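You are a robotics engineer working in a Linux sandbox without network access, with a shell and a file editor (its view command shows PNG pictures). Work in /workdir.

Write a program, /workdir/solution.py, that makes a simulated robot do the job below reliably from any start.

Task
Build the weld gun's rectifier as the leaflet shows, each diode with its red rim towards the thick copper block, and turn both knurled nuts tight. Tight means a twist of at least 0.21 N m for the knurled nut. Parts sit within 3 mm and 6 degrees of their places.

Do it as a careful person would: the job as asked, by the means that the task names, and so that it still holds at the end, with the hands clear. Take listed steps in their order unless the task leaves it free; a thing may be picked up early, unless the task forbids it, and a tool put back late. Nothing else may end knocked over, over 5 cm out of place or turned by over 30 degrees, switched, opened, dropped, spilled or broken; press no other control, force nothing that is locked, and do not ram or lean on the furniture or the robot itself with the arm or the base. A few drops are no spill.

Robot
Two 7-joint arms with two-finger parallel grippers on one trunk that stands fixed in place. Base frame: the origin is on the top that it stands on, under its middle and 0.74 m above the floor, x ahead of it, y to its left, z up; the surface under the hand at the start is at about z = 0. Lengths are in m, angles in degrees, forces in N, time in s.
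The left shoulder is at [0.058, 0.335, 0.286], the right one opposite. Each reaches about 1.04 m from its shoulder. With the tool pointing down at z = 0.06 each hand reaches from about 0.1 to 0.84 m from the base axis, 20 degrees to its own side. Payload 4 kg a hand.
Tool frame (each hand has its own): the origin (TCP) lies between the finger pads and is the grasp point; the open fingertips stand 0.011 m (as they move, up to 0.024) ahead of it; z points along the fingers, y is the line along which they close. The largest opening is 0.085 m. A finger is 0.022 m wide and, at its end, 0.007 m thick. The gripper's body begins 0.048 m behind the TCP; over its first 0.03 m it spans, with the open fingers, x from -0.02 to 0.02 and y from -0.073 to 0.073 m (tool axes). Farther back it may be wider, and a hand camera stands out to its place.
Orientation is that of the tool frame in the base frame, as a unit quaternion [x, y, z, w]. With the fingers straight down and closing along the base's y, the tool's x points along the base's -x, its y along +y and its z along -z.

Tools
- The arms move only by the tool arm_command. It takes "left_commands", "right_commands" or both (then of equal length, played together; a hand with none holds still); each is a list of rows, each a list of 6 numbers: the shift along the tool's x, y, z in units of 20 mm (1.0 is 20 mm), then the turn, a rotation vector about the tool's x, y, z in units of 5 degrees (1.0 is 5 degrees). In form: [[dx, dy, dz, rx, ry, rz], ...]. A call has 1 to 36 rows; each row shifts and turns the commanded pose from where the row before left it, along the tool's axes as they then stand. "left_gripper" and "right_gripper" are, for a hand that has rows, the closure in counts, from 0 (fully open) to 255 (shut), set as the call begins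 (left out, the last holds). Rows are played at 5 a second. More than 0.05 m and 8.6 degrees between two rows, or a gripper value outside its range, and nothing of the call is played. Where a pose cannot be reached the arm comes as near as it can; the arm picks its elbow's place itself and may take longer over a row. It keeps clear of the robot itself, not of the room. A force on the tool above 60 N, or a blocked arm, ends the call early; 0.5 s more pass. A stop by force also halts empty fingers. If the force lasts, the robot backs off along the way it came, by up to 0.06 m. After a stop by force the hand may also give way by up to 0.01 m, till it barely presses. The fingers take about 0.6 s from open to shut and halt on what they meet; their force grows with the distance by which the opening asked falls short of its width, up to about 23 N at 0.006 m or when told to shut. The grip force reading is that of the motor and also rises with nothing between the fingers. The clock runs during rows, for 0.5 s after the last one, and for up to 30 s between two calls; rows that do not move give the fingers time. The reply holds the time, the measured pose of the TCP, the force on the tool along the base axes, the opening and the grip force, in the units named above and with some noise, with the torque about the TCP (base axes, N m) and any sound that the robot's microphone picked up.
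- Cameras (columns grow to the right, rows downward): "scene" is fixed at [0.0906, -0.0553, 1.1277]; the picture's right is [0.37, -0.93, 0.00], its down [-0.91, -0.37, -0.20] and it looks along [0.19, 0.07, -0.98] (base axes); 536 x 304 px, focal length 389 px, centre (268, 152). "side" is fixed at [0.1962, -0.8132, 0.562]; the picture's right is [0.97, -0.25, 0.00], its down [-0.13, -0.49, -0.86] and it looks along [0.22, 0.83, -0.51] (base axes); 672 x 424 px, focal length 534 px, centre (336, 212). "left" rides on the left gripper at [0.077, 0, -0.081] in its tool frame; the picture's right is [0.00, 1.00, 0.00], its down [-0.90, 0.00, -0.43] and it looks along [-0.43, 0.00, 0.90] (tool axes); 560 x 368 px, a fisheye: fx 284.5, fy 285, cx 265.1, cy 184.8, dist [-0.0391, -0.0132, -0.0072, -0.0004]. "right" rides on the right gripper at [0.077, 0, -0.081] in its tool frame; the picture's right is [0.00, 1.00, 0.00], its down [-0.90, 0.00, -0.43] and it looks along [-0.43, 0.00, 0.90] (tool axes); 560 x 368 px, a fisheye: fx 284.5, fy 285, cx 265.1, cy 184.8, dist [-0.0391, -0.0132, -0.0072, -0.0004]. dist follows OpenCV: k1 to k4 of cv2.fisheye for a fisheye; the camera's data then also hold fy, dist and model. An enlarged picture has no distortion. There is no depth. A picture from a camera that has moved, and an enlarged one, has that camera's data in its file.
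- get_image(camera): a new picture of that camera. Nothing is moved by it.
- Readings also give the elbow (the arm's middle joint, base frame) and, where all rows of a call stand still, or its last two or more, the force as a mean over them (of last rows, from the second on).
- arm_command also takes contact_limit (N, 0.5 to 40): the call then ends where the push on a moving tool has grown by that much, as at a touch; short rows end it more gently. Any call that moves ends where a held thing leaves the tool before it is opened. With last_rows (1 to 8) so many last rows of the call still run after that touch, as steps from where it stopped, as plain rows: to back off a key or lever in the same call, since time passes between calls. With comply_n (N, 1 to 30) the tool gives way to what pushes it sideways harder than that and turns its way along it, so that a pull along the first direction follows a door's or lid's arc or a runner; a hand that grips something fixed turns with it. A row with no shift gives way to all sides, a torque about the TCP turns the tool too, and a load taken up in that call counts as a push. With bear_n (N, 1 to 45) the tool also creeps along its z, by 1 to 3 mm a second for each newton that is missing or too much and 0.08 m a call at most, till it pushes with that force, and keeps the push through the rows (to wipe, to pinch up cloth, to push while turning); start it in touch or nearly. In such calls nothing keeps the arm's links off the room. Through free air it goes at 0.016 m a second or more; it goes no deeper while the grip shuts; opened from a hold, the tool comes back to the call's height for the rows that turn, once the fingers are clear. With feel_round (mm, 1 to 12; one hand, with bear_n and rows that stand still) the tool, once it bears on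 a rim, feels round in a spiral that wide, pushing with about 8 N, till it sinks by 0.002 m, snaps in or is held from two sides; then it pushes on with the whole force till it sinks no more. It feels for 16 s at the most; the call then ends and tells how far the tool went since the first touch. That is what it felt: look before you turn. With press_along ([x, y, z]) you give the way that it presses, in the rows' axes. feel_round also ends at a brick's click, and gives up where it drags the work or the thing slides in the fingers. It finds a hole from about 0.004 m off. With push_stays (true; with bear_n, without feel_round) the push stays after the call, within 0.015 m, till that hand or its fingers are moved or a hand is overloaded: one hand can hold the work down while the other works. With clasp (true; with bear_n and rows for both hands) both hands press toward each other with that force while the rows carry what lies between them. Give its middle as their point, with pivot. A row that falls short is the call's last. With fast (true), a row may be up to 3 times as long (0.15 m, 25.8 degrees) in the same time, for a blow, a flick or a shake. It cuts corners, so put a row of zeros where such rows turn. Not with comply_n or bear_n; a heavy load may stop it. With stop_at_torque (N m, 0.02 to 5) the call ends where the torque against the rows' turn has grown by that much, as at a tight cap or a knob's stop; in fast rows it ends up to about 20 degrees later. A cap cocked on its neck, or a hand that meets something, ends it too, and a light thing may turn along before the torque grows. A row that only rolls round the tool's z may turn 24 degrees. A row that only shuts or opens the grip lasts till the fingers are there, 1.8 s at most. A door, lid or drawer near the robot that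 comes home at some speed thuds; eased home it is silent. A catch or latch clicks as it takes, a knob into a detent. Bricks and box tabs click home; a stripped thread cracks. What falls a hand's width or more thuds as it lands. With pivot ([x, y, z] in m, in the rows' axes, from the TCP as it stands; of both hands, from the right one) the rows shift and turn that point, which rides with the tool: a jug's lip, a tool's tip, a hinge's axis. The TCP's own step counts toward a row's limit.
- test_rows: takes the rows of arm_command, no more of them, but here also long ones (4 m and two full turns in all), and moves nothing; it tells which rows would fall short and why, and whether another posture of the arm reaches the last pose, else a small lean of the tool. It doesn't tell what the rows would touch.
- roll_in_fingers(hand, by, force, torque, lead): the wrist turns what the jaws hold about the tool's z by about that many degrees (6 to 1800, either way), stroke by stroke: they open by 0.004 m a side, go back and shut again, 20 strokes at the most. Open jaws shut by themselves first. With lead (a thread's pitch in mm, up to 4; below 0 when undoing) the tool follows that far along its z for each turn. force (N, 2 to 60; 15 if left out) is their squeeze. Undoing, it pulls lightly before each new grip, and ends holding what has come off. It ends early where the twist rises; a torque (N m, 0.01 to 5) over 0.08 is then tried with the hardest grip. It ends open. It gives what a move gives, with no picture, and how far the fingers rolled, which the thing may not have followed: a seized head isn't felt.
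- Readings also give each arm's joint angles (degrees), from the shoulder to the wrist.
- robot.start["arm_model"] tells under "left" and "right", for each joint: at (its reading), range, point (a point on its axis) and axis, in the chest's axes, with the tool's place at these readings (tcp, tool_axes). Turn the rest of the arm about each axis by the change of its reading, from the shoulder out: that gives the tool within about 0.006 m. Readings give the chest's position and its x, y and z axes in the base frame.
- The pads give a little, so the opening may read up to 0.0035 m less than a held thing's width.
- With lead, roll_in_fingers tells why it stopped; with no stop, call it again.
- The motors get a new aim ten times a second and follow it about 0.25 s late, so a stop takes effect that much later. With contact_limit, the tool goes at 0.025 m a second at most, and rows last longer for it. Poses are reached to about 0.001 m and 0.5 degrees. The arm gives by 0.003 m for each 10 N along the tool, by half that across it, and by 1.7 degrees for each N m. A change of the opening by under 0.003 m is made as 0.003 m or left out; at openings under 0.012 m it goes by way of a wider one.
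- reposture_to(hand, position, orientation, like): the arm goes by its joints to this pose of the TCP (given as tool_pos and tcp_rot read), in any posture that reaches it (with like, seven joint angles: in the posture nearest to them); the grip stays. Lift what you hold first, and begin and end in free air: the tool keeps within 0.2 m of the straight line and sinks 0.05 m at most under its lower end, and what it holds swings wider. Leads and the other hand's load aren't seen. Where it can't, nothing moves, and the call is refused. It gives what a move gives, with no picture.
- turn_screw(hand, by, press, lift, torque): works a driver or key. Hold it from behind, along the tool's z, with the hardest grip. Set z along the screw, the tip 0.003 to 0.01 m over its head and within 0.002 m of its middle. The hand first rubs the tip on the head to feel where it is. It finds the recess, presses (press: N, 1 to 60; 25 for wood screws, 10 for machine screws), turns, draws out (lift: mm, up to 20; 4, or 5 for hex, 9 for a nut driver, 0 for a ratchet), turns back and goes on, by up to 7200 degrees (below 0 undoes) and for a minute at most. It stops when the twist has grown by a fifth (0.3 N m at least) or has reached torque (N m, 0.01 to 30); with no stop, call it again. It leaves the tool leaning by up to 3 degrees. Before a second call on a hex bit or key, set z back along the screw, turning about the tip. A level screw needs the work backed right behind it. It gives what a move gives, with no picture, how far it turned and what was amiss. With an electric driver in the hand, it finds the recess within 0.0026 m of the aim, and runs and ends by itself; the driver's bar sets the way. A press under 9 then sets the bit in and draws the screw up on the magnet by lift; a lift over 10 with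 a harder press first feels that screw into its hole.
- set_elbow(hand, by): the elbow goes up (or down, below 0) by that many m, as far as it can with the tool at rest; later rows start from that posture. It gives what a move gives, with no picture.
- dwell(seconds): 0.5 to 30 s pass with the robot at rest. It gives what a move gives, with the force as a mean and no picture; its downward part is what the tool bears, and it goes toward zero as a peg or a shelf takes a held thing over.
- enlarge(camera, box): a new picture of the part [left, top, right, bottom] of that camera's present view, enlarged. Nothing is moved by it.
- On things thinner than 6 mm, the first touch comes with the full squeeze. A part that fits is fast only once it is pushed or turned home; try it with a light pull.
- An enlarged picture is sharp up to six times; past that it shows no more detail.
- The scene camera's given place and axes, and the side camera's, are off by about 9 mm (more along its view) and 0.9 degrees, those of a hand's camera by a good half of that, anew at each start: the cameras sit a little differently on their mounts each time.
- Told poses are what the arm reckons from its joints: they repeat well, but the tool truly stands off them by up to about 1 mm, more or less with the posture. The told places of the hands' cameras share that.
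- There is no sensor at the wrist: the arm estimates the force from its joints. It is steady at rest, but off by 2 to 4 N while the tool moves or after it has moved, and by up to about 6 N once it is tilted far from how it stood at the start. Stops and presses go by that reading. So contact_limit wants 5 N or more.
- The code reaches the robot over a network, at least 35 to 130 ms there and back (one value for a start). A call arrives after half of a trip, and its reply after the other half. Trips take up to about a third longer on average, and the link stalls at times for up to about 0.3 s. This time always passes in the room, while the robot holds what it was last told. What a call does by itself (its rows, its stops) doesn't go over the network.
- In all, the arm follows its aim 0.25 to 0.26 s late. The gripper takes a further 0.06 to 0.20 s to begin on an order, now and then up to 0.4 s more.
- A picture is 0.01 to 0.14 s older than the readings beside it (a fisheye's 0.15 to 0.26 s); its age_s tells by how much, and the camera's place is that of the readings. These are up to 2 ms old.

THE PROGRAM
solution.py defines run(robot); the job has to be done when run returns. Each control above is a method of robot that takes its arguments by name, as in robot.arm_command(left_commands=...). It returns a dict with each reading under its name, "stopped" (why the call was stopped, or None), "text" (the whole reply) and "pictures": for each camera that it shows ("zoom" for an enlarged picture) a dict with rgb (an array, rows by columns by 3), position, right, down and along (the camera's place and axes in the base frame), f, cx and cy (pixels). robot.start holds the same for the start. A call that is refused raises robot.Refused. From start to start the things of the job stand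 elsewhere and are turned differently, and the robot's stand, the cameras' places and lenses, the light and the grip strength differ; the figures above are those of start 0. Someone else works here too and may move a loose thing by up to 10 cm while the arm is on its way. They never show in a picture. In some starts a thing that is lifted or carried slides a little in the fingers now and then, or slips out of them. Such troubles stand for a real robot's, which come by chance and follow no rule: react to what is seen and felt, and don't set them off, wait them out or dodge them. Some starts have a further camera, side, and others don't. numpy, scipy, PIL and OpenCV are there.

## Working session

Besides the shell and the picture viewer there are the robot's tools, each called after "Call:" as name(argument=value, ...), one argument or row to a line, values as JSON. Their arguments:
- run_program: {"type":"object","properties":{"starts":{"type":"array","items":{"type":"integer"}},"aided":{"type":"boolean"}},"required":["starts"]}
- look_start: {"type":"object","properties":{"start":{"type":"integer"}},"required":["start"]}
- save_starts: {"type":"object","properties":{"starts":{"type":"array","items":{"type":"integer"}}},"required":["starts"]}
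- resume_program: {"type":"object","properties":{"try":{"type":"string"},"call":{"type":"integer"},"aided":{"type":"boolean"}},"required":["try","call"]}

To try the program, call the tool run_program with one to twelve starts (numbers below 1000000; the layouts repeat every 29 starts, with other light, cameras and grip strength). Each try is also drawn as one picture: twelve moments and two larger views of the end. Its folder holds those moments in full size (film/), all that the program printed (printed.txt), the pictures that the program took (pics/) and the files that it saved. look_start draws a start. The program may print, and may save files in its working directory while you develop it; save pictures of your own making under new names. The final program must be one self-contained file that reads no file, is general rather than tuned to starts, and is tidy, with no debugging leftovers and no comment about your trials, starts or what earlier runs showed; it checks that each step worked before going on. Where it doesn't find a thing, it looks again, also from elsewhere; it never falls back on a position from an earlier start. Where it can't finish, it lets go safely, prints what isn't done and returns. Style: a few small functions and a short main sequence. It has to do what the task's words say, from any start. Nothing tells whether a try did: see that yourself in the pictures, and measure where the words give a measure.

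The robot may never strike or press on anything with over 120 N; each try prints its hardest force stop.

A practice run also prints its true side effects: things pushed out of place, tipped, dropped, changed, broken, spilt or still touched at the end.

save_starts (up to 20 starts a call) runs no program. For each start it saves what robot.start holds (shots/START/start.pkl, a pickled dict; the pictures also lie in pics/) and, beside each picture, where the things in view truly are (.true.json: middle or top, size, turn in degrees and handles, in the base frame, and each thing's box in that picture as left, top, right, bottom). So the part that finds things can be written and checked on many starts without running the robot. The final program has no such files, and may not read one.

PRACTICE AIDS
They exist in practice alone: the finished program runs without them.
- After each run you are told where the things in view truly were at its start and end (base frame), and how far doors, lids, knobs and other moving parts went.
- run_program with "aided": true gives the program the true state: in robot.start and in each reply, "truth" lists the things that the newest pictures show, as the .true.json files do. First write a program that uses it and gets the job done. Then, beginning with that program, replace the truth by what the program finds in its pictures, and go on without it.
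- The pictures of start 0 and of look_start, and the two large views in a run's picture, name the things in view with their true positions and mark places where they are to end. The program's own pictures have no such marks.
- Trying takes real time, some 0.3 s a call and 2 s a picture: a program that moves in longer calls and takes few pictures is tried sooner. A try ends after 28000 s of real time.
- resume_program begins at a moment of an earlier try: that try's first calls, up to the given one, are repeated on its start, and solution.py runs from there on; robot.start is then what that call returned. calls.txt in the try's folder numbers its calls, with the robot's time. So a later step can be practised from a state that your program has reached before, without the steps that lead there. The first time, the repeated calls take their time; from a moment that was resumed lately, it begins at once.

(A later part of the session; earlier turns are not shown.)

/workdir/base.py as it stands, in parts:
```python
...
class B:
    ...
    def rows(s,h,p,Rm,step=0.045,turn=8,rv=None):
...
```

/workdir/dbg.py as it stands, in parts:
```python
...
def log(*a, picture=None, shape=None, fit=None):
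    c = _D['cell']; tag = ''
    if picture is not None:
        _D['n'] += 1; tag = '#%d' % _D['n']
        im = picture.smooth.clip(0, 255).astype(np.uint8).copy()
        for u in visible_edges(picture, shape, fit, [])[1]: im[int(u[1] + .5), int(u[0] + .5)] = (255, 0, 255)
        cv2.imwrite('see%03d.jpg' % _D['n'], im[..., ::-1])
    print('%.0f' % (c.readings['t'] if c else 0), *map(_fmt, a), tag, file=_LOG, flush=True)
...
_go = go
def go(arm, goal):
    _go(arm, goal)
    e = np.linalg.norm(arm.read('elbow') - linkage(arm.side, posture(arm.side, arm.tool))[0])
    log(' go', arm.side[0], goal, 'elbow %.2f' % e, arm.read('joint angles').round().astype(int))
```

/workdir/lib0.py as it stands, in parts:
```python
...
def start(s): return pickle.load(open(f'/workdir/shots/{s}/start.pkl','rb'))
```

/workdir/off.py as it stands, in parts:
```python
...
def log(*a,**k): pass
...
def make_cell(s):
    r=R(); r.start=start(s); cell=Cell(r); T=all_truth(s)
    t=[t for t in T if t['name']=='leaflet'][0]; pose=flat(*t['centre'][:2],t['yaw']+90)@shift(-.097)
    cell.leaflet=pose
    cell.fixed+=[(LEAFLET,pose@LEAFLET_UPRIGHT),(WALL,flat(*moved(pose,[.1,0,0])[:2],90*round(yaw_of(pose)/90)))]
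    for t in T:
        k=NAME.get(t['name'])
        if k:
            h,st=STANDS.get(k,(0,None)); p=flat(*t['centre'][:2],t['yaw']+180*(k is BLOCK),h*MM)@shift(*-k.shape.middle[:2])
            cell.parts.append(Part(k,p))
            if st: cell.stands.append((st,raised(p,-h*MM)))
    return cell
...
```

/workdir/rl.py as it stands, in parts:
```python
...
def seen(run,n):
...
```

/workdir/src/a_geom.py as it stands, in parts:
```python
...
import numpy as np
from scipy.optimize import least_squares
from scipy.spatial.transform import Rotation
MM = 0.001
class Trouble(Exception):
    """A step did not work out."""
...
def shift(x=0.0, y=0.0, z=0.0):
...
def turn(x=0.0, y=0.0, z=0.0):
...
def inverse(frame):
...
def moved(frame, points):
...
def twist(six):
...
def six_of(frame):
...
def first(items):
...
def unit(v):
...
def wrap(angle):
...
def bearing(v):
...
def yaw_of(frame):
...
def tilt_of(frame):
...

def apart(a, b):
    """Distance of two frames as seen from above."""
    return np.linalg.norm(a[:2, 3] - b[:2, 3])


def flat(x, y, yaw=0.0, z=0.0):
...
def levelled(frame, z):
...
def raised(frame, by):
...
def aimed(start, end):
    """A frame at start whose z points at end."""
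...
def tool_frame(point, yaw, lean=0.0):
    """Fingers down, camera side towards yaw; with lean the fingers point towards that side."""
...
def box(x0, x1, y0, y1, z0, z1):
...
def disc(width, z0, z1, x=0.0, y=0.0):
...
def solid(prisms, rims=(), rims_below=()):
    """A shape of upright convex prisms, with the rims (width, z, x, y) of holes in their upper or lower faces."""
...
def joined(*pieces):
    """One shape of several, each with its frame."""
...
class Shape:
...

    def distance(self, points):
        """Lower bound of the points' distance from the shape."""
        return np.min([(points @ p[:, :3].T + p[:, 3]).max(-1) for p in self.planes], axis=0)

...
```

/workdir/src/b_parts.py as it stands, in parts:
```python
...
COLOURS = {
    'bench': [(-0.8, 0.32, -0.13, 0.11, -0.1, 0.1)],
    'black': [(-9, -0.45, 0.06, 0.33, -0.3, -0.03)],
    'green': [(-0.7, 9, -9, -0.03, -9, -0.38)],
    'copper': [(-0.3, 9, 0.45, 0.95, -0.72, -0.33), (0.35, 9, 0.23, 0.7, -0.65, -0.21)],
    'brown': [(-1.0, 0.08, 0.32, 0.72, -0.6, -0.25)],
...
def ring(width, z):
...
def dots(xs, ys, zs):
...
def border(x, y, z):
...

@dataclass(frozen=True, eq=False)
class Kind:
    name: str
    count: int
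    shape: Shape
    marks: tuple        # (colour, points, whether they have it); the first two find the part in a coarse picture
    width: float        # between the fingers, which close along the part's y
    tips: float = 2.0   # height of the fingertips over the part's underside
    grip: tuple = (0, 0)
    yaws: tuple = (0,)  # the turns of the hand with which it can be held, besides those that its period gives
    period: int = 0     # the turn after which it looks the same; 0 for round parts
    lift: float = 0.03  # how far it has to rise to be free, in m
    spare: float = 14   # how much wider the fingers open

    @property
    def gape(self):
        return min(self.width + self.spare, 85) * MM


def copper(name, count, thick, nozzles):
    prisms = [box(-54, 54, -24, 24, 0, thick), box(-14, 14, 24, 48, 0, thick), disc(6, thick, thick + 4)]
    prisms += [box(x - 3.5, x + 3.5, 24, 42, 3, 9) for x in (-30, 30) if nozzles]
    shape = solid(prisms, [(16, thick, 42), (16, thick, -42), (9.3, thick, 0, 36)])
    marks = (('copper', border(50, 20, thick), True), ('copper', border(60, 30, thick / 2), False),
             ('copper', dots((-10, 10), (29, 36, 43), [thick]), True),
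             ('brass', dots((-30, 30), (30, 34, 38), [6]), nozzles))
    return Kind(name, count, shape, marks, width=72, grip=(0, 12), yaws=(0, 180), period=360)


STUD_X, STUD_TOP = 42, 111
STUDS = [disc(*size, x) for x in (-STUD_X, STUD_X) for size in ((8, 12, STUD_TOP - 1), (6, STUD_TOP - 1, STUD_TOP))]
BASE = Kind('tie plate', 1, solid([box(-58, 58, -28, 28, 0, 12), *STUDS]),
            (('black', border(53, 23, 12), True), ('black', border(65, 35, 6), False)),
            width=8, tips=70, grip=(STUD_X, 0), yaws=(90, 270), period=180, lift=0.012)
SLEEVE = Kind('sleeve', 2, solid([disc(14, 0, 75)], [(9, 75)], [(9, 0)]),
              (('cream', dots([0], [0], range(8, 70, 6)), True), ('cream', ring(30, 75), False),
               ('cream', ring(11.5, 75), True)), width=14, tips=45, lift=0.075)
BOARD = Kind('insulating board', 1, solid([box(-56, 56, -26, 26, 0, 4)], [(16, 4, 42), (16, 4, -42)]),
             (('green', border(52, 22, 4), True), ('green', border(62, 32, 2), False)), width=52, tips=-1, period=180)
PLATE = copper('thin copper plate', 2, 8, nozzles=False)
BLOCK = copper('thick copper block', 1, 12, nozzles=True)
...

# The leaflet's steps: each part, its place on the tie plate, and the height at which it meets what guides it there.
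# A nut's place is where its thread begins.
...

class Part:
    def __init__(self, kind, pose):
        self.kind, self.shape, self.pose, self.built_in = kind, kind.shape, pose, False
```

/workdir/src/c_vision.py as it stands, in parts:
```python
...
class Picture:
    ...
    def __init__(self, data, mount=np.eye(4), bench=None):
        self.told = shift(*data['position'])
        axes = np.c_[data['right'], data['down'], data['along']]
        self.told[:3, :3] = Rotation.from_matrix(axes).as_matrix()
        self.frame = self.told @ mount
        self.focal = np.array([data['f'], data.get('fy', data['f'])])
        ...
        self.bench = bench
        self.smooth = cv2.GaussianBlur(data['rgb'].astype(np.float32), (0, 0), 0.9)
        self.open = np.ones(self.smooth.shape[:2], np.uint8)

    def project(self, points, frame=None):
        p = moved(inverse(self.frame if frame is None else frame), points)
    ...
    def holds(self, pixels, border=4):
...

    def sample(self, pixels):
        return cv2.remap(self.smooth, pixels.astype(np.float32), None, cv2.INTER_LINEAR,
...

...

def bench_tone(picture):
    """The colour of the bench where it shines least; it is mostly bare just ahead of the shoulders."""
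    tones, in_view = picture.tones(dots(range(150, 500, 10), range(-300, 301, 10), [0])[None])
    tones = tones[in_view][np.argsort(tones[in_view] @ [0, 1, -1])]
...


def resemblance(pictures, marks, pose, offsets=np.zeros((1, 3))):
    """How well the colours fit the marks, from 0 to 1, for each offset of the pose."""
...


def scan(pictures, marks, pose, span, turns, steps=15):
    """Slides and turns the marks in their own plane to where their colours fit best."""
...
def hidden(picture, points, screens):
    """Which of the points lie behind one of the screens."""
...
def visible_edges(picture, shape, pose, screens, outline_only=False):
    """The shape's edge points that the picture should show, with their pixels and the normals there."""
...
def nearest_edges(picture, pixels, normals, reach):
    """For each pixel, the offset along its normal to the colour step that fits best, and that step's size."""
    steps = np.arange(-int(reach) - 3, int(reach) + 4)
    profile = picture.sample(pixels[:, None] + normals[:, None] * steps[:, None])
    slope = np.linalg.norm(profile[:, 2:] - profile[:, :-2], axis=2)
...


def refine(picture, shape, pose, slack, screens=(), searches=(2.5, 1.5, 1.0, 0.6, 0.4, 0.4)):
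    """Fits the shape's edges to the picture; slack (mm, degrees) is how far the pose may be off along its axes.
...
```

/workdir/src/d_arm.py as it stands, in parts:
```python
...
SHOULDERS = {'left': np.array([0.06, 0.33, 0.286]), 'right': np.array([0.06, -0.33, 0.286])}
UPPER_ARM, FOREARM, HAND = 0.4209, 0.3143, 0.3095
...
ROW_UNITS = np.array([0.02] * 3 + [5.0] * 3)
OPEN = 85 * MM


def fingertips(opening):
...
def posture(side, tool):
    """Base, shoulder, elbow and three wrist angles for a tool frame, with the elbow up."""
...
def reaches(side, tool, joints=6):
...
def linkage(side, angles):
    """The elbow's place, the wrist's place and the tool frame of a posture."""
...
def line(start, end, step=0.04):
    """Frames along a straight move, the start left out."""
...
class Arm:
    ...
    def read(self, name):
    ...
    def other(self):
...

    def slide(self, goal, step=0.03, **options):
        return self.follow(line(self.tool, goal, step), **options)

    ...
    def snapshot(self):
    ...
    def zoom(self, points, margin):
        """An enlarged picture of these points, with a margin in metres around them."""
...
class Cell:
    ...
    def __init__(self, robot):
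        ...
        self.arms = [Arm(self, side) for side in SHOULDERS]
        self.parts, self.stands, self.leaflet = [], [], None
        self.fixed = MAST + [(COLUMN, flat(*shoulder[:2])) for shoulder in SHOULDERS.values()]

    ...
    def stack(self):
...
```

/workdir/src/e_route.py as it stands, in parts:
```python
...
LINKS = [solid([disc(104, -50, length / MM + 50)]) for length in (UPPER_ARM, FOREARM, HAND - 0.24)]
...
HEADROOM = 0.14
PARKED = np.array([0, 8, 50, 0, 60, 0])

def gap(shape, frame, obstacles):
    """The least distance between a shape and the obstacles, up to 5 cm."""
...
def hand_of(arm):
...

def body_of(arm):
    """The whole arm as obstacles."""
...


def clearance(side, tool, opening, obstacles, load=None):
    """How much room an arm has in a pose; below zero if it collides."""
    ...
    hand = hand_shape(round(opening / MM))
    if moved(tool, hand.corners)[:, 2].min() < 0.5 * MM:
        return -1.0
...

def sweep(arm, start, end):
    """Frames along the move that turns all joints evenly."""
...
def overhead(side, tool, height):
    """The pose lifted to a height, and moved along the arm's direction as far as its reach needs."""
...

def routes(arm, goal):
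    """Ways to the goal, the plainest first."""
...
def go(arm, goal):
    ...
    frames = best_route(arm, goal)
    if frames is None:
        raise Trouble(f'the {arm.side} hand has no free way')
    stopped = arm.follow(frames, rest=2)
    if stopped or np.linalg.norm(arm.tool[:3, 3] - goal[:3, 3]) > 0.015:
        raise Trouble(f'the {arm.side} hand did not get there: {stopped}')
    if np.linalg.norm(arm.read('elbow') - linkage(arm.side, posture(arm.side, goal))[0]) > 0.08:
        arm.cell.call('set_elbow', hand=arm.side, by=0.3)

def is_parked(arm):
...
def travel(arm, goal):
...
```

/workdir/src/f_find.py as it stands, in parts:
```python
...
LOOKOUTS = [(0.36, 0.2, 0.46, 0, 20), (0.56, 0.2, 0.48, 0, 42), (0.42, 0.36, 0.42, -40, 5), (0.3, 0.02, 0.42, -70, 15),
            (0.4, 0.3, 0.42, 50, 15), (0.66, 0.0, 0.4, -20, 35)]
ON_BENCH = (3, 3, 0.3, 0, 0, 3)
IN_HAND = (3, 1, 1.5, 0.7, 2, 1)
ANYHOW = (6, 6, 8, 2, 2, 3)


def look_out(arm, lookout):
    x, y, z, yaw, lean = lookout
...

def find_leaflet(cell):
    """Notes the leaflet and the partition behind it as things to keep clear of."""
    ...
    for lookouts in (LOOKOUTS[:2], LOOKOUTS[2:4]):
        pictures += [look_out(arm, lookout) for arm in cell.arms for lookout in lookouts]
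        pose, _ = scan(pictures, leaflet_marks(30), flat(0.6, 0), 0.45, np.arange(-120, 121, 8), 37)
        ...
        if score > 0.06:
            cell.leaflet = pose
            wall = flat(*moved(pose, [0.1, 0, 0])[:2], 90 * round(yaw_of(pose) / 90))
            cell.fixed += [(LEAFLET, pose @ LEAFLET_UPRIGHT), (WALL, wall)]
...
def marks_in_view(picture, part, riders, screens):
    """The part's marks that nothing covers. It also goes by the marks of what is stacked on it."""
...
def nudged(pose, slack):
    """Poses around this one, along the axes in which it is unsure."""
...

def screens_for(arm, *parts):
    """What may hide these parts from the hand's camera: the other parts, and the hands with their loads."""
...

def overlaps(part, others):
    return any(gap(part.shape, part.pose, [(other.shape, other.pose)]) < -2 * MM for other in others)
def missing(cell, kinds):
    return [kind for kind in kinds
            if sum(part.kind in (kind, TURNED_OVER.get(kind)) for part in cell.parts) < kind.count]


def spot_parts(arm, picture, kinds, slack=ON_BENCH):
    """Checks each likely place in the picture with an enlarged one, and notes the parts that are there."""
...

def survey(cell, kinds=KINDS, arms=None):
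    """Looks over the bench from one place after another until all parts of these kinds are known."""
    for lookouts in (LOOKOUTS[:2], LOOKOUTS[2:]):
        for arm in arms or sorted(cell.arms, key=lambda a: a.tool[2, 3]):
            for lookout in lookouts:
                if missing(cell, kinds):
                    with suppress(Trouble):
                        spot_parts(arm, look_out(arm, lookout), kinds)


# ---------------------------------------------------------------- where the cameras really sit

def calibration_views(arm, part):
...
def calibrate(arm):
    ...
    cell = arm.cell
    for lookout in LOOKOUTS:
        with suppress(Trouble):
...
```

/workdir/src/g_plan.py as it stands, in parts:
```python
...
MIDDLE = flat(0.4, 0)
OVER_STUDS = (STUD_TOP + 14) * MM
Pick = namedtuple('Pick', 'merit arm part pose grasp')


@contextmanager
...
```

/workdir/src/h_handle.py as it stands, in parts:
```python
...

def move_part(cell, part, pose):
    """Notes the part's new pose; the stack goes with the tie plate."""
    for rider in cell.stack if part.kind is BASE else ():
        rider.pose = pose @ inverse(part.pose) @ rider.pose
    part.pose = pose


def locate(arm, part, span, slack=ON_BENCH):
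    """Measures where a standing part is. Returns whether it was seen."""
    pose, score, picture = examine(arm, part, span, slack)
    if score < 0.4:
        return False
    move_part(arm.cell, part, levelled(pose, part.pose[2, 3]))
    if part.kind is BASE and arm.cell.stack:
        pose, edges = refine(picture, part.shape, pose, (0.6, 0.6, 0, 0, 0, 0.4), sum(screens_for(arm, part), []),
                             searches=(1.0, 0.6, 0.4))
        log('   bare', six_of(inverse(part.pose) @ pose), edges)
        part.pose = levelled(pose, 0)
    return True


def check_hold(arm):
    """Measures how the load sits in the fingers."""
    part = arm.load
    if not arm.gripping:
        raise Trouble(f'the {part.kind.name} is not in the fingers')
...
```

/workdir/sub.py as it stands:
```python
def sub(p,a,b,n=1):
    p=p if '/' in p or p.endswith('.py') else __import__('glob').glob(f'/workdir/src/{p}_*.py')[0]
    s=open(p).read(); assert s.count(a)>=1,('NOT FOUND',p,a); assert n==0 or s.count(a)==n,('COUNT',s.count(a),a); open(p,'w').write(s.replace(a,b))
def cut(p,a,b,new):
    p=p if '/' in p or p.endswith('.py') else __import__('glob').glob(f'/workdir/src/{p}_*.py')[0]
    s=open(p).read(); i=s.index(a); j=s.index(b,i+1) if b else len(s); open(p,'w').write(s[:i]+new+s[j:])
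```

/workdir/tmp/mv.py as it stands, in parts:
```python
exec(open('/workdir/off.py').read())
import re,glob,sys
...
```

View /workdir/tmp/m.png

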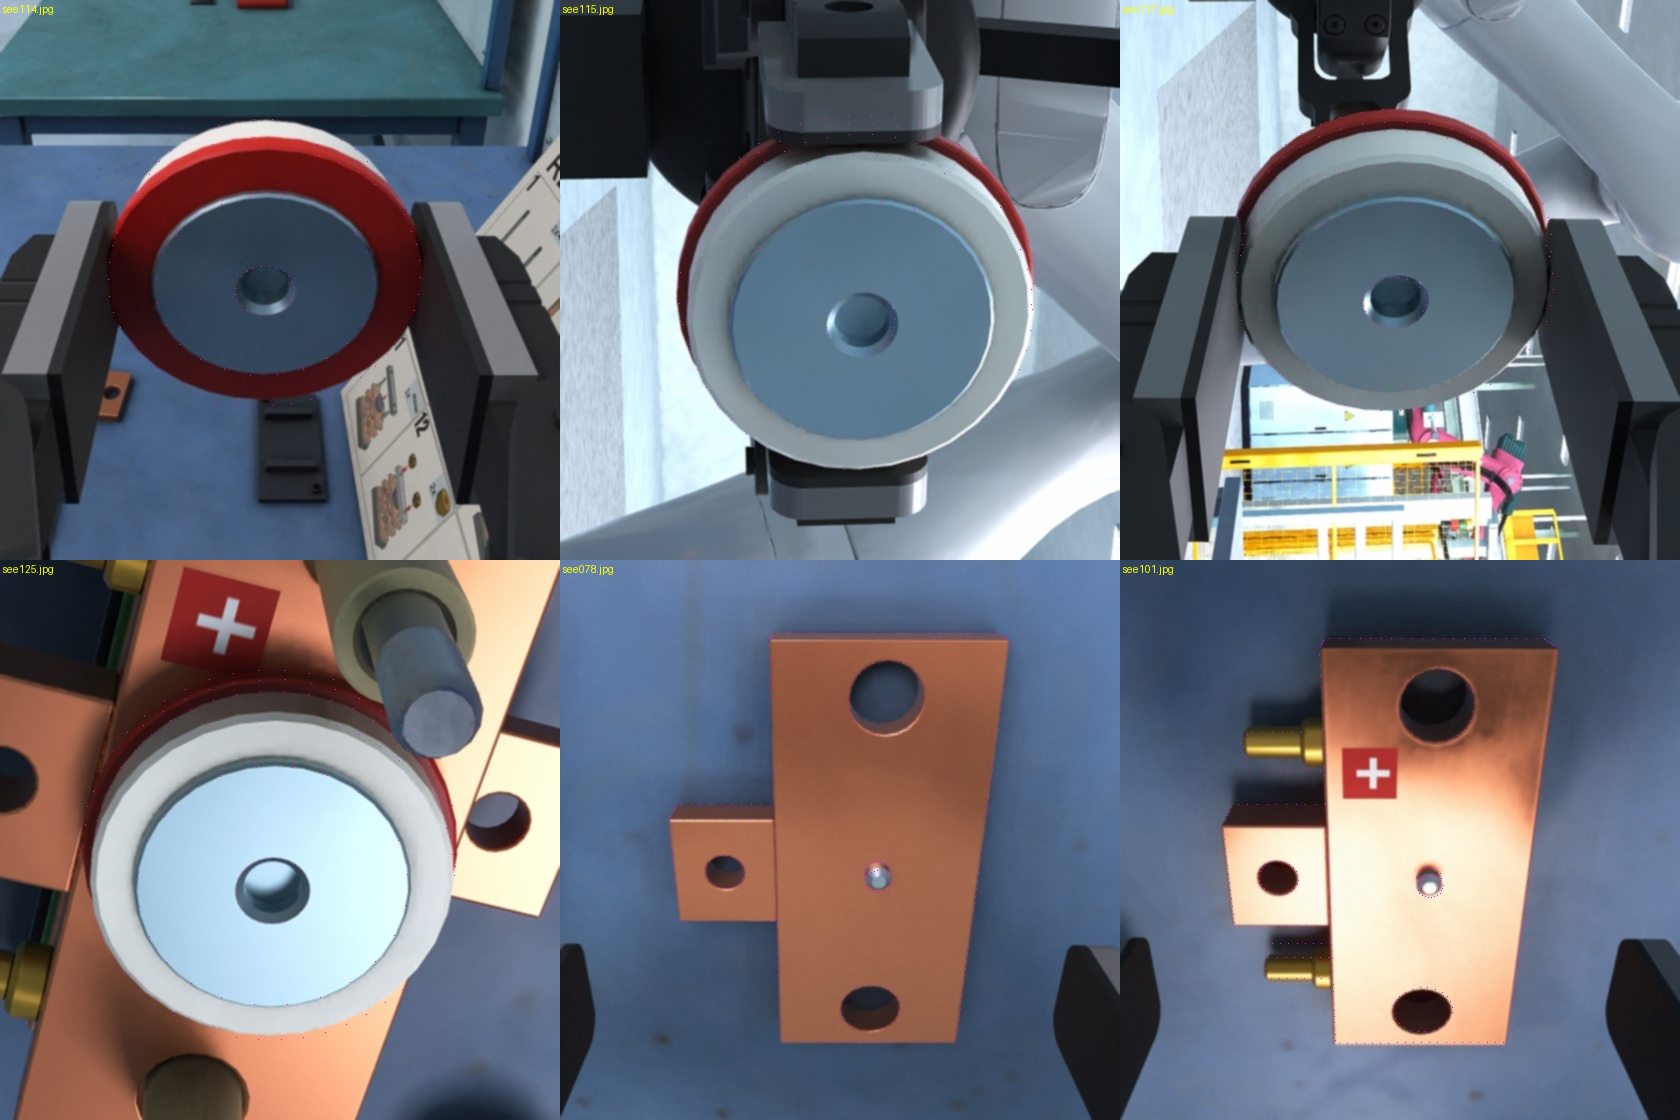

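```bash
cd /workdir; cp -r src tmp/src_016; cat > tmp/ed1.py <<'E'
import sys; sys.path.insert(0,'/workdir')
from sub import *
sub('a','from scipy.optimize import','from scipy.ndimage import maximum_filter1d\nfrom scipy.optimize import')
sub('a','''def apart(a, b):''','''def lean_of(tool):
    return bearing([-tool[2, 2], tool[2, 0]])


def apart(a, b):''')
sub('a','''    def distance(self, points):''','''    def lowest(self, frame):
        return moved(frame, self.corners)[:, 2].min()

    def distance(self, points):''')
cut('b','@dataclass(frozen=True, eq=False)','# The leaflet\'s steps','''@dataclass(frozen=True, eq=False)
class Kind:
    name: str
    count: int
    shape: Shape
    marks: tuple        # (colour, points, whether they have it); the first two find the part in a coarse picture
    width: float        # between the fingers, which close along the part's y
    grip: tuple         # the middle of what the fingers hold
    tips: float = 2.0   # height of the fingertips over the part's underside
    yaws: tuple = (0,)  # the turns of the hand with which it can be held, besides those that its period gives
    period: int = 0     # the turn after which it looks the same; 0 for round parts
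    faces: tuple = ()   # marks that tell its top from its underside
    lean: float = 20    # how far the hand may lean when it builds the part in
    lift: float = 0.03  # how far it has to rise to be free, in m
    spare: float = 14   # how much wider the fingers open

    @property
    def gape(self):
        return min(self.width + self.spare, 85) * MM

    @property
    def over(self):
        """The frame of the part turned over."""
        return shift(z=self.shape.height) @ turn(y=180)


def copper(name, count, thick, nozzles):
    prisms = [box(-54, 54, -24, 24, 0, thick), box(-14, 14, 24, 48, 0, thick), disc(6, thick, thick + 4)]
    prisms += [box(x - 3.5, x + 3.5, 24, 42, 3, 9) for x in (-30, 30) if nozzles]
    shape = solid(prisms, [(16, thick, 42), (16, thick, -42), (9.3, thick, 0, 36)],
                  [(16, 0, 42), (16, 0, -42), (9.3, 0, 0, 36)])
    marks = (('copper', border(50, 20, thick), True), ('copper', border(60, 30, thick / 2), False),
             ('copper', dots((-10, 10), (29, 36, 43), [thick]), True),
             ('brass', dots((-30, 30), (30, 34, 38), [6]), nozzles))
    faces = ('copper', ring(2, thick + 3.5), False), ('copper', ring(2, 0), True)
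    return Kind(name, count, shape, marks, width=72, grip=(0, 12, thick / 2), yaws=(0, 180), period=360, faces=faces)


STUD_X, STUD_TOP = 42, 111
STUDS = [disc(*size, x) for x in (-STUD_X, STUD_X) for size in ((8, 12, STUD_TOP - 1), (6, STUD_TOP - 1, STUD_TOP))]
BASE = Kind('tie plate', 1, solid([box(-58, 58, -28, 28, 0, 12), *STUDS]),
            (('black', border(53, 23, 12), True), ('black', border(65, 35, 6), False)),
            width=8, grip=(STUD_X, 0, 85), tips=70, yaws=(90, 270), period=180, lift=0.012)
SLEEVE = Kind('sleeve', 2, solid([disc(14, 0, 75)], [(9, 75)], [(9, 0)]),
              (('cream', dots([0], [0], range(8, 70, 6)), True), ('cream', ring(30, 75), False),
               ('cream', ring(11.5, 75), True)), width=14, grip=(0, 0, 59), tips=45, lean=56, lift=0.048)
BOARD = Kind('insulating board', 1,
             solid([box(-56, 56, -26, 26, 0, 4)], [(16, 4, 42), (16, 4, -42)], [(16, 0, 42), (16, 0, -42)]),
             (('green', border(52, 22, 4), True), ('green', border(62, 32, 2), False)),
             width=52, grip=(0, 0, 2), tips=-1, period=180, lift=0.02)
PLATE = copper('thin copper plate', 2, 8, nozzles=False)
BLOCK = copper('thick copper block', 1, 12, nozzles=True)
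DIODE_SHAPE = solid([disc(33.3, 0, 1), disc(45, 1, 9.5), disc(48, 9.5, 13), disc(33.3, 13, 14)], [(9, 14)], [(9, 0)])
DIODE = Kind('diode', 2, DIODE_SHAPE,
             (('red', ring(41, 13), True), ('red', ring(60, 8), False), ('pale', ring(20, 14), True)),
             width=48, grip=(0, 0, 7), faces=(('red', ring(40, 13), True), ('red', ring(39, 1), False)))
TURNED_DIODE = Kind('turned diode', 0, joined((DIODE_SHAPE, DIODE.over)),
                    (('pale', ring(36, 13), True), ('pale', ring(60, 8), False), ('red', ring(38, 13), False)),
                    width=45, grip=(0, 0, 9), tips=6, faces=(('red', ring(39, 13), False), ('red', ring(40, 1), True)))
PUCK = Kind('thrust puck', 1, solid([disc(40, 0, 9.5), disc(13.5, 9.5, 14)], (), [(9, 0)]),
            (('brown', ring(32, 10), True), ('brown', ring(54, 5), False), ('brown', ring(8, 14), True)),
            width=40, grip=(0, 0, 5))
SPRING = Kind('disc spring', 1, solid([disc(44, 0, 2.5), disc(17, 2.5, 6)]),
              (('blue', ring(32, 4), True), ('blue', ring(54, 0), False)),
              width=44, grip=(0, 0, 1.5), tips=-2, lift=0.02)
YOKE = Kind('yoke', 1,
            solid([box(-58, 58, -14, 14, 0, 12)], [(10, 12, 42), (10, 12, -42)], [(10, 0, 42), (10, 0, -42)]),
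            (('pale', border(54, 10, 12), True), ('pale', border(65, 21, 6), False)),
            width=28, grip=(0, 0, 6), period=180)
NUT = Kind('knurled nut', 2, solid([disc(17, 0, 6), disc(28, 6, 17)], [(10.3, 17)], [(10.3, 0)]),
           (('brass', ring(20, 17), True), ('brass', ring(42, 10), False)), width=28, grip=(0, 0, 11), tips=4, lean=2)
KINDS = (BASE, BLOCK, PLATE, BOARD, DIODE, YOKE, PUCK, SPRING, NUT, SLEEVE)

# What a part counts as when it lies on its other face.
TURNED_OVER = {DIODE: TURNED_DIODE, TURNED_DIODE: DIODE, SLEEVE: SLEEVE, BOARD: BOARD, YOKE: YOKE}

''')
cut('b','class Part:',None,'''@dataclass(eq=False)
class Part:
    kind: Kind
    pose: np.ndarray
    built_in: bool = False
    fallen: bool = False

    @property
    def shape(self):
        return self.kind.shape

    @property
    def askew(self):
        return tilt_of(self.pose) > 0.1

    def counts_as(self, kind):
        return kind in (self.kind, TURNED_OVER.get(self.kind))

    def lay(self, pose):
        """Notes a measured pose in its plainest form: face up, y level if it is round, level if it nearly is."""
        if pose[2, 2] < 0 and self.kind in TURNED_OVER:
            self.kind, pose = TURNED_OVER[self.kind], pose @ self.kind.over
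        if tilt_of(pose) < 3:
            pose = levelled(pose, pose[2, 3])
        elif not self.kind.period:
            pose = min((pose @ turn(z=bearing(pose[2, :2]) + side) for side in (0, 180)),
                       key=lambda p: np.linalg.norm(p - pose))
        lowest = self.shape.lowest(pose)
        self.pose = raised(pose, -lowest) if lowest < 3 * MM else pose
''')
# vision
sub('c','''        self.open = np.ones(self.smooth.shape[:2], np.uint8)
''','''        self.open = np.ones(self.smooth.shape[:2], np.uint8)
        self.screens = []
''')
cut('c','    def sample(self, pixels):','def bench_tone','''    def covered_by(self, shapes):
        """The pixels that these shapes cover."""
        covered = np.zeros_like(self.open)
        for shape, frame in shapes:
            for hull in shape.hulls:
                corners = moved(frame, np.linspace(*np.split(hull, 2), 4).reshape(-1, 3))
                corners = corners[moved(inverse(self.frame), corners)[:, 2] > 0.03]
                if len(corners) > 2:
                    cv2.fillConvexPoly(covered, cv2.convexHull(self.project(corners).astype(np.int32)), 1)
        return covered

    def blank(self, shapes):
        """Leaves what these shapes cover out of the search for colours."""
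        self.open &= 1 - self.covered_by(shapes)
        return self

    def colours(self, points):
        """The colours at a table of points, and which of them are in view."""
        pixels = self.project(points).astype(np.float32)
        return sample(self.smooth, pixels), cv2.remap(self.open, pixels, None, cv2.INTER_NEAREST) > 0

    def likeness(self, colour, points):
        rgb, in_view = self.colours(points)
        return alikeness(tones(rgb) - self.bench, colour) * in_view, in_view


def sample(image, pixels):
    return cv2.remap(image, pixels.astype(np.float32), None, cv2.INTER_LINEAR, borderMode=cv2.BORDER_REPLICATE)


def tones(rgb):
    """Brightness, redness and blueness."""
    red, green, blue = np.moveaxis(np.log(rgb + 8), -1, 0)
    return np.stack([(red + green + blue) / 3, red - green, blue - green], -1)


def alikeness(tone, colour):
    soft = np.array([0.16, 0.08, 0.08])
    within = [np.minimum(tone - ends[::2], ends[1::2] - tone) / soft + 0.8 for ends in COLOURS[colour]]
    return np.min(within, axis=-1).max(0).clip(0, 1)


''')
cut('c','    tones, in_view = picture.tones(dots','def resemblance','''    rgb, in_view = picture.colours(dots(range(150, 500, 10), range(-300, 301, 10), [0])[None])
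    tone = tones(rgb[in_view])
    tone = tone[np.argsort(tone @ [0, 1, -1])]
    return np.median(tone[len(tone) // 20:len(tone) // 3], axis=0)


''')
sub('c','picture.sample(pixels[:, None]','sample(picture.smooth, pixels[:, None]')
cut('c','def refine(',None,'''def edge_misses(picture, shape, start, change, reach):
    """For each visible edge point: how it moves with the pose, how far off it is, and how clear its edge is."""
    pose = start @ twist(change)
    points, pixels, normals = visible_edges(picture, shape, pose, picture.screens, reach > 1.2 * MM)
    if not len(points):
        return np.zeros((0, 9))
    scale = picture.scale(pose)
    offsets, sizes = nearest_edges(picture, pixels, normals, max(2.0, reach * scale))
    slopes = [((picture.project(moved(start @ twist(change + n), points)) - pixels) * normals).sum(1) / n.max()
              for n in np.diag([0.1 * MM] * 3 + [0.1] * 3)]
    return np.c_[np.array(slopes).T / scale, offsets / scale, np.clip((sizes - 3) / 16, 0, 1),
                 np.full(len(points), 0.3 * MM + 0.4 / scale)]


def refine(pictures, shape, pose, slack, searches=(2.5, 1.5, 1.0, 0.6, 0.4, 0.4)):
    """Fits the shape's edges to the pictures; slack (mm, degrees) is how far the pose may be off along its axes.
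    Returns the pose and the share of the edges that the pictures bear out."""
    change, slack = np.zeros(6), np.array(slack) * [MM, MM, MM, 1, 1, 1] + 1e-9
    for reach in np.array(searches) * MM:
        table = np.vstack([edge_misses(picture, shape, pose, change, reach) for picture in pictures])
        if len(table) < 12:
            return pose, 0.0
        rows, (misses, trust, allowed) = table[:, :6] * slack, table[:, 6:].T
        left, noise = misses, max(0.12 * MM, reach / 4)
        for _ in range(6):
            w = trust / (1 + (left / noise) ** 2) ** 2 / (3 * noise) ** 2
            step = np.linalg.solve(rows.T @ (rows * w[:, None]) + np.eye(6), rows.T @ (w * misses) - change / slack)
            left = misses - rows @ step
        change = change + step * slack
    return pose @ twist(change), np.mean((np.abs(left) < allowed) & (trust > 0.15))


def face_fits(pictures, kind, pose):
    """Whether the pictures show the face that the part would turn to them in that pose."""
    for colour, points, has in kind.faces:
        points, votes = moved(pose, points), []
        for picture in pictures:
            alike, in_view = picture.likeness(colour, points[None])
            votes += list(alike[in_view & ~hidden(picture, points, [(kind.shape, pose), *picture.screens])])
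        if len(votes) > 4 and (np.mean(votes) > 0.5) != has:
            return False
    return True
''')
# arm
sub('d','''        self.parts, self.stands, self.leaflet = [], [], None
''','''        self.parts, self.stands, self.shunned, self.lost_at = [], [], [], MIDDLE
''')
sub('d','OPEN = 85 * MM\n','OPEN = 85 * MM\nMIDDLE = flat(0.4, 0)\n')
sub('d','''    def slide(self, goal, step=0.03''','''    def shun(self, goal):
        """Notes a pose that is not to be tried again for the present step."""
        self.cell.shunned.append((self, goal))

    def shuns(self, tool):
        return any(arm is self and np.abs(six_of(inverse(goal) @ tool) / ROW_UNITS).max() < 0.6
                   for arm, goal in self.cell.shunned)

    def slide(self, goal, step=0.03''')
# routes
sub('e','''PARKED = np''','''OVER_STUDS = (STUD_TOP + 14) * MM
CARRY_HEIGHTS = (0.03, 0.06, 0.095, OVER_STUDS)
BULGES = (0, 0.04, -0.04, 0.09, -0.09, 0.15, -0.15)
PARKED = np''')
cut('e','def body_of(arm):','def clearance','''def links_of(side, elbow, tool):
    joints = SHOULDERS[side], elbow, moved(tool, [0, 0, -HAND]), tool[:3, 3]
    return [(link, aimed(a, b)) for link, a, b in zip(LINKS, joints, joints[1:])]


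def body_of(arm):
    """The whole arm as obstacles."""
    return links_of(arm.side, arm.read('elbow'), arm.tool) + [hand_of(arm)]


@lru_cache(maxsize=None)
def parked_body(side):
    elbow, _, tool = linkage(side, PARKED)
    return links_of(side, elbow, tool)


''')
sub('e','moved(tool, hand.corners)[:, 2].min() <','hand.lowest(tool) <')
cut('e','def routes(arm, goal):','def go(arm','''def curve(start, end, bulge, extra_turn):
    """Frames along a move that bulges to one side and turns evenly about the vertical, both ends included."""
    yaw, way = wrap(yaw_of(end) - yaw_of(start)) + extra_turn, (end - start)[:3, 3]
    rest, side = six_of(inverse(turn(z=yaw) @ start) @ end)[3:], bulge * unit(np.cross(way, [0, 0, 1]))
    count = 2 + int(max(np.hypot(np.linalg.norm(way), np.pi * bulge) / 0.02, np.hypot(yaw, np.linalg.norm(rest)) / 6))
    return [shift(*start[:3, 3] + s * way + np.sin(np.pi * s) * side) @ turn(z=s * yaw) @ shift(*-start[:3, 3])
            @ start @ turn(*s * rest) for s in np.linspace(0, 1, count)]


def curves(side, start, end):
    for bulge, extra_turn in product(BULGES, (0, 360, -360)):
        frames = curve(start, end, bulge, extra_turn)
        if all(reaches(side, tool) for tool in frames[1:]):
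            yield frames


def low_routes(arm, goal, room):
    """Ways that keep the load just above the bench wherever there is room, those over the fewest things first."""
    shape, things = arm.load.shape, arm.cell.obstacles()

    def at(tool, height):
        return raised(tool, height - shape.lowest(tool @ arm.hold))

    def cost(frames):
        return sum(1 + 5 * (gap(shape, at(tool, 0) @ arm.hold, things) < 6 * MM) for tool in frames[::2])

    for frames in sorted(curves(arm.side, at(arm.tool, CARRY_HEIGHTS[0]), at(goal, CARRY_HEIGHTS[0])), key=cost):
        heights = [next((h for h in CARRY_HEIGHTS if room(at(tool, h)) > 8 * MM), OVER_STUDS) for tool in frames]
        poses = [arm.tool, *map(at, frames, maximum_filter1d(heights, 3)), goal]
        yield [tool for a, b in zip(poses, poses[1:]) for tool in line(a, b, 0.022)]


def routes(arm, goal, room):
    """Ways to the goal, the plainest first."""
    here = arm.tool
    hang = moved(arm.hold, arm.load.shape.corners)[:, 2].max() if arm.load else 0.025
    if apart(here, goal) < (0.02 if arm.load else 0.1) and np.linalg.norm(six_of(inverse(here) @ goal)[3:]) < 30:
        yield line(here, goal, 0.03)
    if arm.load:
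        yield from low_routes(arm, goal, room)
    ends = [(overhead(arm.side, here, height), overhead(arm.side, goal, height))
            for height in HEADROOM + hang + np.array([0, 0.07, 0.14, 0.21])]
    ends = [(a, b) for a, b in ends if a is not None and b is not None]
    for a, b in ends:
        yield line(here, a, 0.03) + sweep(arm, a, b) + [b] + line(b, goal, 0.03)
    for a, b in ends[:2]:
        yield from (line(here, a, 0.03) + frames + line(b, goal, 0.03) for frames in curves(arm.side, a, b))


def best_route(arm, goal):
    obstacles = arm.cell.obstacles() + body_of(arm.other)
    load = arm.load and (arm.load.shape, arm.hold)

    def room(tool):
        return clearance(arm.side, tool, arm.opening, obstacles, load)

    wanted, best = min(9 * MM if load else 25 * MM, room(arm.tool), room(goal)) - 2 * MM, (0.0, None)
    for frames in routes(arm, goal, room) if room(goal) > 0 and reaches(arm.side, goal) else ():
        least = min(map(room, frames))
        if least > max(wanted, MM):
            return frames
        best = max(best, (least, frames), key=first)
    return best[1]


''')
sub('e','''    if frames is None:
''','''    if frames is None:
        arm.shun(goal)
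''')
sub('e','''    if np.linalg.norm(arm.read('elbow') - linkage(arm.side, posture(arm.side, goal))[0]) > 0.08:
''','''    if not arm.load and np.linalg.norm(arm.read('elbow') - linkage(arm.side, posture(arm.side, goal))[0]) > 0.08:
''')
# find
sub('f','            cell.leaflet = pose\n','')
sub('f','ANYHOW = (6','ASKEW = (2, 2, 2, 1.9, 1.9, 1.9)\nANYHOW = (6')
cut('f','def screens_for','def overlaps','''def close_up(arm, points, margin, parts):
    """An enlarged picture in which these parts are sought. The other parts and the hands may hide them."""
    loads = [(arm.load.shape, arm.tool @ arm.hold)] if arm.load not in (None, *parts) else []
    hands = [hand_of(arm), hand_of(arm.other), *loads]
    picture = arm.zoom(points, margin).blank([] if arm.load in parts else hands)
    picture.screens = arm.cell.things(*parts) + hands
    return picture


def examine(arm, part, span, slack, pitches=()):
    """Takes an enlarged picture and fits the part within span of its pose. Returns the pose, a score, the picture."""
    cell, held = arm.cell, part is arm.load
    whole = [part, *cell.stack] if part.kind is BASE else [part]
    shape = joined(*[(piece.shape, inverse(part.pose) @ piece.pose) for piece in whole])
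    picture = close_up(arm, moved(part.pose, shape.corners), span + 8 * MM, whole)
    marks = marks_in_view(picture, part, whole[1:], cell.things(part) + cell.fixed[:4] + [hand_of(arm)] * held)
    credit = 1.0 if held or whole[1:] else 0.0 if part not in cell.parts else 1.0 if part.askew else 0.6
    slack = np.multiply(slack, [1, 1, 1, 1, 1, part.kind.period > 0])

    def fit_from(start):
        fit, edges = refine([picture], shape, start, slack)
        return edges * max(credit, resemblance([picture], marks, fit)[0]) ** 0.5, fit

    pose, grip = part.pose, shift(*np.multiply(part.kind.grip, MM))
    for reach in (span, 3 * MM) if span > 5 * MM else (span,):
        turns = np.linspace(-1, 1, 9) * min(1000 * reach, 24) if part.kind.period else [0]
        pose, _ = scan([picture], marks, pose, reach, turns, int(np.clip(reach / (1.5 * MM), 11, 51)))
    starts = [part.pose, pose] + [part.pose @ grip @ turn(y=pitch) @ inverse(grip) for pitch in pitches]
    before, (score, pose) = 0.0, max(map(fit_from, starts), key=first)
    while before + 0.04 < score < 0.8:
        before, (score, pose) = score, max([(score, pose), *map(fit_from, nudged(pose, slack))], key=first)
    score *= held or face_fits([picture], part.kind, pose)
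    log('  see', arm.side[0], part.kind.name, pose, 'd', six_of(inverse(part.pose) @ pose), 'score %.2f' % score, picture=picture, shape=shape, fit=pose)
    return pose, score, picture


''')
cut('f','    return [kind for kind in kinds\n','def spot_parts','''    return [kind for kind in kinds if sum(part.counts_as(kind) for part in cell.parts) < kind.count]


''')
sub('f','def survey(cell, kinds=KINDS, arms=None):','def survey(cell, kinds=KINDS):')
sub('f','for arm in arms or sorted(','for arm in sorted(')
sub('f','''# ---------------------------------------------------------------- where the cameras really sit
''','''def move_part(cell, part, pose):
    """Notes the part's new pose; the stack goes with the tie plate."""
    for rider in cell.stack if part.kind is BASE else ():
        rider.pose = pose @ inverse(part.pose) @ rider.pose
    part.pose = pose


def locate(arm, part, span, slack=ON_BENCH):
    """Measures where a known part is now. Returns whether it was seen."""
    pose, score, picture = examine(arm, part, span, ASKEW if part.askew else slack)
    if score < 0.4:
        return False
    if part.askew:
        part.lay(pose)
    else:
        move_part(arm.cell, part, levelled(pose, part.pose[2, 3]))
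    if part.kind is BASE and arm.cell.stack:
        picture.screens += [(rider.shape, rider.pose) for rider in arm.cell.stack]
        pose, _ = refine([picture], part.shape, pose, (0.6, 0.6, 0, 0, 0, 0.4), searches=(1.0, 0.6, 0.4))
        part.pose = levelled(pose, 0)
    return True


# ---------------------------------------------------------------- where the cameras really sit
''')
sub('/workdir/dbg.py','''        im = picture.smooth''','''        im = picture.smooth''')
sub('/workdir/off.py','    cell.leaflet=pose\n','')
E
python3 tmp/ed1.py; mv src/g_plan.py src/h_plan.py; mv src/h_handle.py src/i_handle.py
cat > src/g_fallen.py <<'E'


# ---------------------------------------------------------------- finding a part that may lie in any way

def views_of(arm, point):
    """Up to three poses from which the camera sees a point from different sides."""
    obstacles, options = arm.cell.obstacles() + parked_body(arm.other.side), []
    for lean, back, roll in product((0, 20, -20, 40), (0.17, 0.26), range(-150, 151, 30)):
        view = tool_frame(point, bearing(point - arm.shoulder), lean) @ turn(z=roll) @ shift(0.3 * back, 0, -back)
        if reaches(arm.side, view) and view[2, 3] > 0.16:
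            sight = unit((view @ arm.camera)[:3, 3] - point)
            options.append((abs(lean) / 100 + back + abs(roll) / 1000 - sight[2], sight, view))
    chosen = []
    while options and len(chosen) < 3:
        options.sort(key=lambda o: min([np.linalg.norm(o[1] - c[1]) for c in chosen] + [1]) - o[0])
        option = options.pop()
        if clearance(arm.side, option[2], OPEN, obstacles) > 0.02:
            chosen.append(option)
    return sorted((view for _, _, view in chosen), key=lambda view: posture(arm.side, view)[5])


def colour_map(cell, picture, kind):
    """How well each pixel fits the part's colours; half as well where a known part of that colour explains it."""
    colours = {colour for colour, _, has in kind.marks if has}
    alike = np.max([alikeness(tones(picture.smooth) - picture.bench, colour) for colour in colours], axis=0)
    known = [(part.shape, part.pose) for part in cell.parts if any(mark[0] in colours for mark in part.kind.marks[:3])]
    return (alike * picture.open * (1 - 0.5 * picture.covered_by(known + cell.fixed[4:5]))).astype(np.float32)


def climb(pictures, maps, points, poses, sizes):
    """Moves each pose about at random, keeping the steps that lay its points on better colours."""
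    chance, scores = np.random.default_rng(0), np.full(len(poses), -np.inf)
    for size in sizes:
        steps = chance.normal(size=(len(poses), 6)) * size * (chance.random((len(poses), 6)) < 0.5)
        tried = poses.copy()
        tried[:, :3, 3] += steps[:, :3]
        tried[:, :3, :3] = Rotation.from_rotvec(steps[:, 3:] / points.std(0).max()).as_matrix() @ poses[:, :3, :3]
        world = points @ tried[:, :3, :3].transpose(0, 2, 1) + tried[:, None, :3, 3]
        rated = np.mean([sample(image, picture.project(world)).mean(1) for picture, image in zip(pictures, maps)], 0)
        rated += 30 * world[..., 2].min(1).clip(max=0)
        poses, scores = np.where((rated > scores)[:, None, None], tried, poses), np.maximum(rated, scores)
    return poses[np.argsort(-scores)]


def colour_fits(cell, pictures, kind, point):
    """Poses near the point in which the part would cover its own colours in all pictures."""
    shape, chance = kind.shape, np.random.default_rng(0)
    inner = (shape.points - 1.5 * MM * unit(shape.face_a + shape.face_b))[shape.face_a[:, 2] != -shape.face_b[:, 2]]
    inner = inner[chance.permutation(len(inner))[:70]] - shape.middle
    maps = [colour_map(cell, picture, kind) for picture in pictures]
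    poses = np.array([flat(*point[:2] + chance.normal(size=2) * 0.025, chance.uniform(0, 360), chance.choice([8 * MM, z]))
                      @ turn(*chance.normal(size=3) * chance.choice([3, 60])) for z in np.linspace(0, 0.11, 400)])
    poses = climb(pictures, maps, inner, poses, np.geomspace(12 * MM, 2 * MM, 120))
    poses, distinct = climb(pictures, maps, inner, poses[:100], np.geomspace(4 * MM, 0.4 * MM, 200)), []
    for pose in poses:
        if all(shape.distance(moved(inverse(other) @ pose, inner) + shape.middle).max() > 4 * MM for other in distinct):
            distinct.append(pose)
    return [pose @ turn(y=flip) @ shift(*-shape.middle) for pose in distinct[:5] for flip in (0, 180)]


def fit_anyhow(cell, pictures, kind, point):
    """The score and the pose of the best fit of a part near the point."""
    def fit_from(start, searches=(4, 2.5, 1.5, 1.0, 0.6, 0.4)):
        pose, edges = refine(pictures, kind.shape, start, (4, 4, 4, 6, 6, 6 * (kind.period > 0)), searches)
        possible = kind.shape.lowest(pose) > -4 * MM and not overlaps(Part(kind, pose), cell.parts)
        return edges * possible * face_fits(pictures, kind, pose), pose

    return max(map(fit_from, colour_fits(cell, pictures, kind, point)), key=first)


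def inspect(arm, kind, point):
    """Looks at a point from several sides, and notes the part if it is there."""
    cell, pictures = arm.cell, []
    size = kind.shape.radius + 0.035
    for view in views_of(arm, point):
        with suppress(Trouble):
            travel(arm, view)
            pictures.append(close_up(arm, point + dots((-1, 1), (-1, 1), [0]) * size / MM, 0.01, []))
    score, pose = fit_anyhow(cell, pictures, kind, point) if len(pictures) > 1 else (0, None)
    log(' INSPECT', kind.name, point * 1000, score, pose, inspected=(pictures, kind, point, pose))
    if score > 0.45:
        cell.parts.append(Part(kind, pose, fallen=True))
        cell.parts[-1].lay(pose)
    return score > 0.45


def patches(cell, picture, kind):
    """Points on the bench at which a picture shows the part's colours and no known part, the likeliest first."""
    x, y = np.mgrid[-0.12:1.0:4 * MM, -0.7:0.7:4 * MM]
    grid = np.stack([x, y, np.full_like(x, 0.01)], -1)
    pixels = picture.project(grid)
    amount = sample((colour_map(cell, picture, kind) > 0.55).astype(np.float32), pixels) * picture.holds(pixels)
    blur = np.sqrt(np.ptp(kind.shape.corners, axis=0)[1:].prod()) / (8 * MM)
    amount = cv2.GaussianBlur(amount, (0, 0), blur) - cv2.GaussianBlur(amount, (0, 0), 3 * blur + 4)
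    peaks = (amount > 0.08) & (amount == cv2.dilate(amount, np.ones((15, 15))))
    worth = amount[peaks] - 2 * np.linalg.norm(grid[peaks][:, :2] - cell.lost_at[:2, 3], axis=1)
    return grid[peaks][np.argsort(-worth)]


def by_nearness(cell, pose):
    """The arms, the one at work first unless the place is far from it."""
    return sorted(cell.arms, key=lambda arm: apart(pose, shift(*arm.shoulder)) + 0.3 * is_parked(arm))


def search(cell, kind):
    """Looks for a part around the place where something was lost, and then all over the bench."""
    arms, tried = by_nearness(cell, cell.lost_at), []
    near = views_of(arms[0], raised(levelled(cell.lost_at, 0), 0.12)[:3, 3])[1:2]
    for arm, view in [(arms[0], view) for view in near] + [(a, lookout(a, *out)) for out in LOOKOUTS for a in arms]:
        with suppress(Trouble):
            travel(arm, view)
            for point in patches(cell, arm.snapshot().blank(cell.fixed[:4]), kind)[:3]:
                if all(np.linalg.norm(point - other) > 0.03 for other in tried):
                    tried.append(point)
                    if inspect(by_nearness(cell, shift(*point))[0], kind, point):
                        return
    raise Trouble(f'the {kind.name} was not found')
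E
python3 - <<'E'
from sub import *
cut('f_find.py' and '/workdir/src/f_find.py','def look_out(','def find_leaflet','''def lookout(arm, x, y, z, yaw, lean):
    side = np.sign(arm.shoulder[1])
    return tool_frame([x, side * y, z], side * yaw, lean)


def look_out(arm, place):
    travel(arm, lookout(arm, *place))
    return arm.snapshot()


''')
sub('f','look_out(arm, lookout) for arm in cell.arms for lookout in lookouts','look_out(arm, place) for arm in cell.arms for place in lookouts')
sub('f','for lookout in lookouts:','for place in lookouts:')
sub('f','spot_parts(arm, look_out(arm, lookout)','spot_parts(arm, look_out(arm, place)',0)
sub('f','for lookout in LOOKOUTS:','for place in LOOKOUTS:')
E
```

```text
(no output)
```

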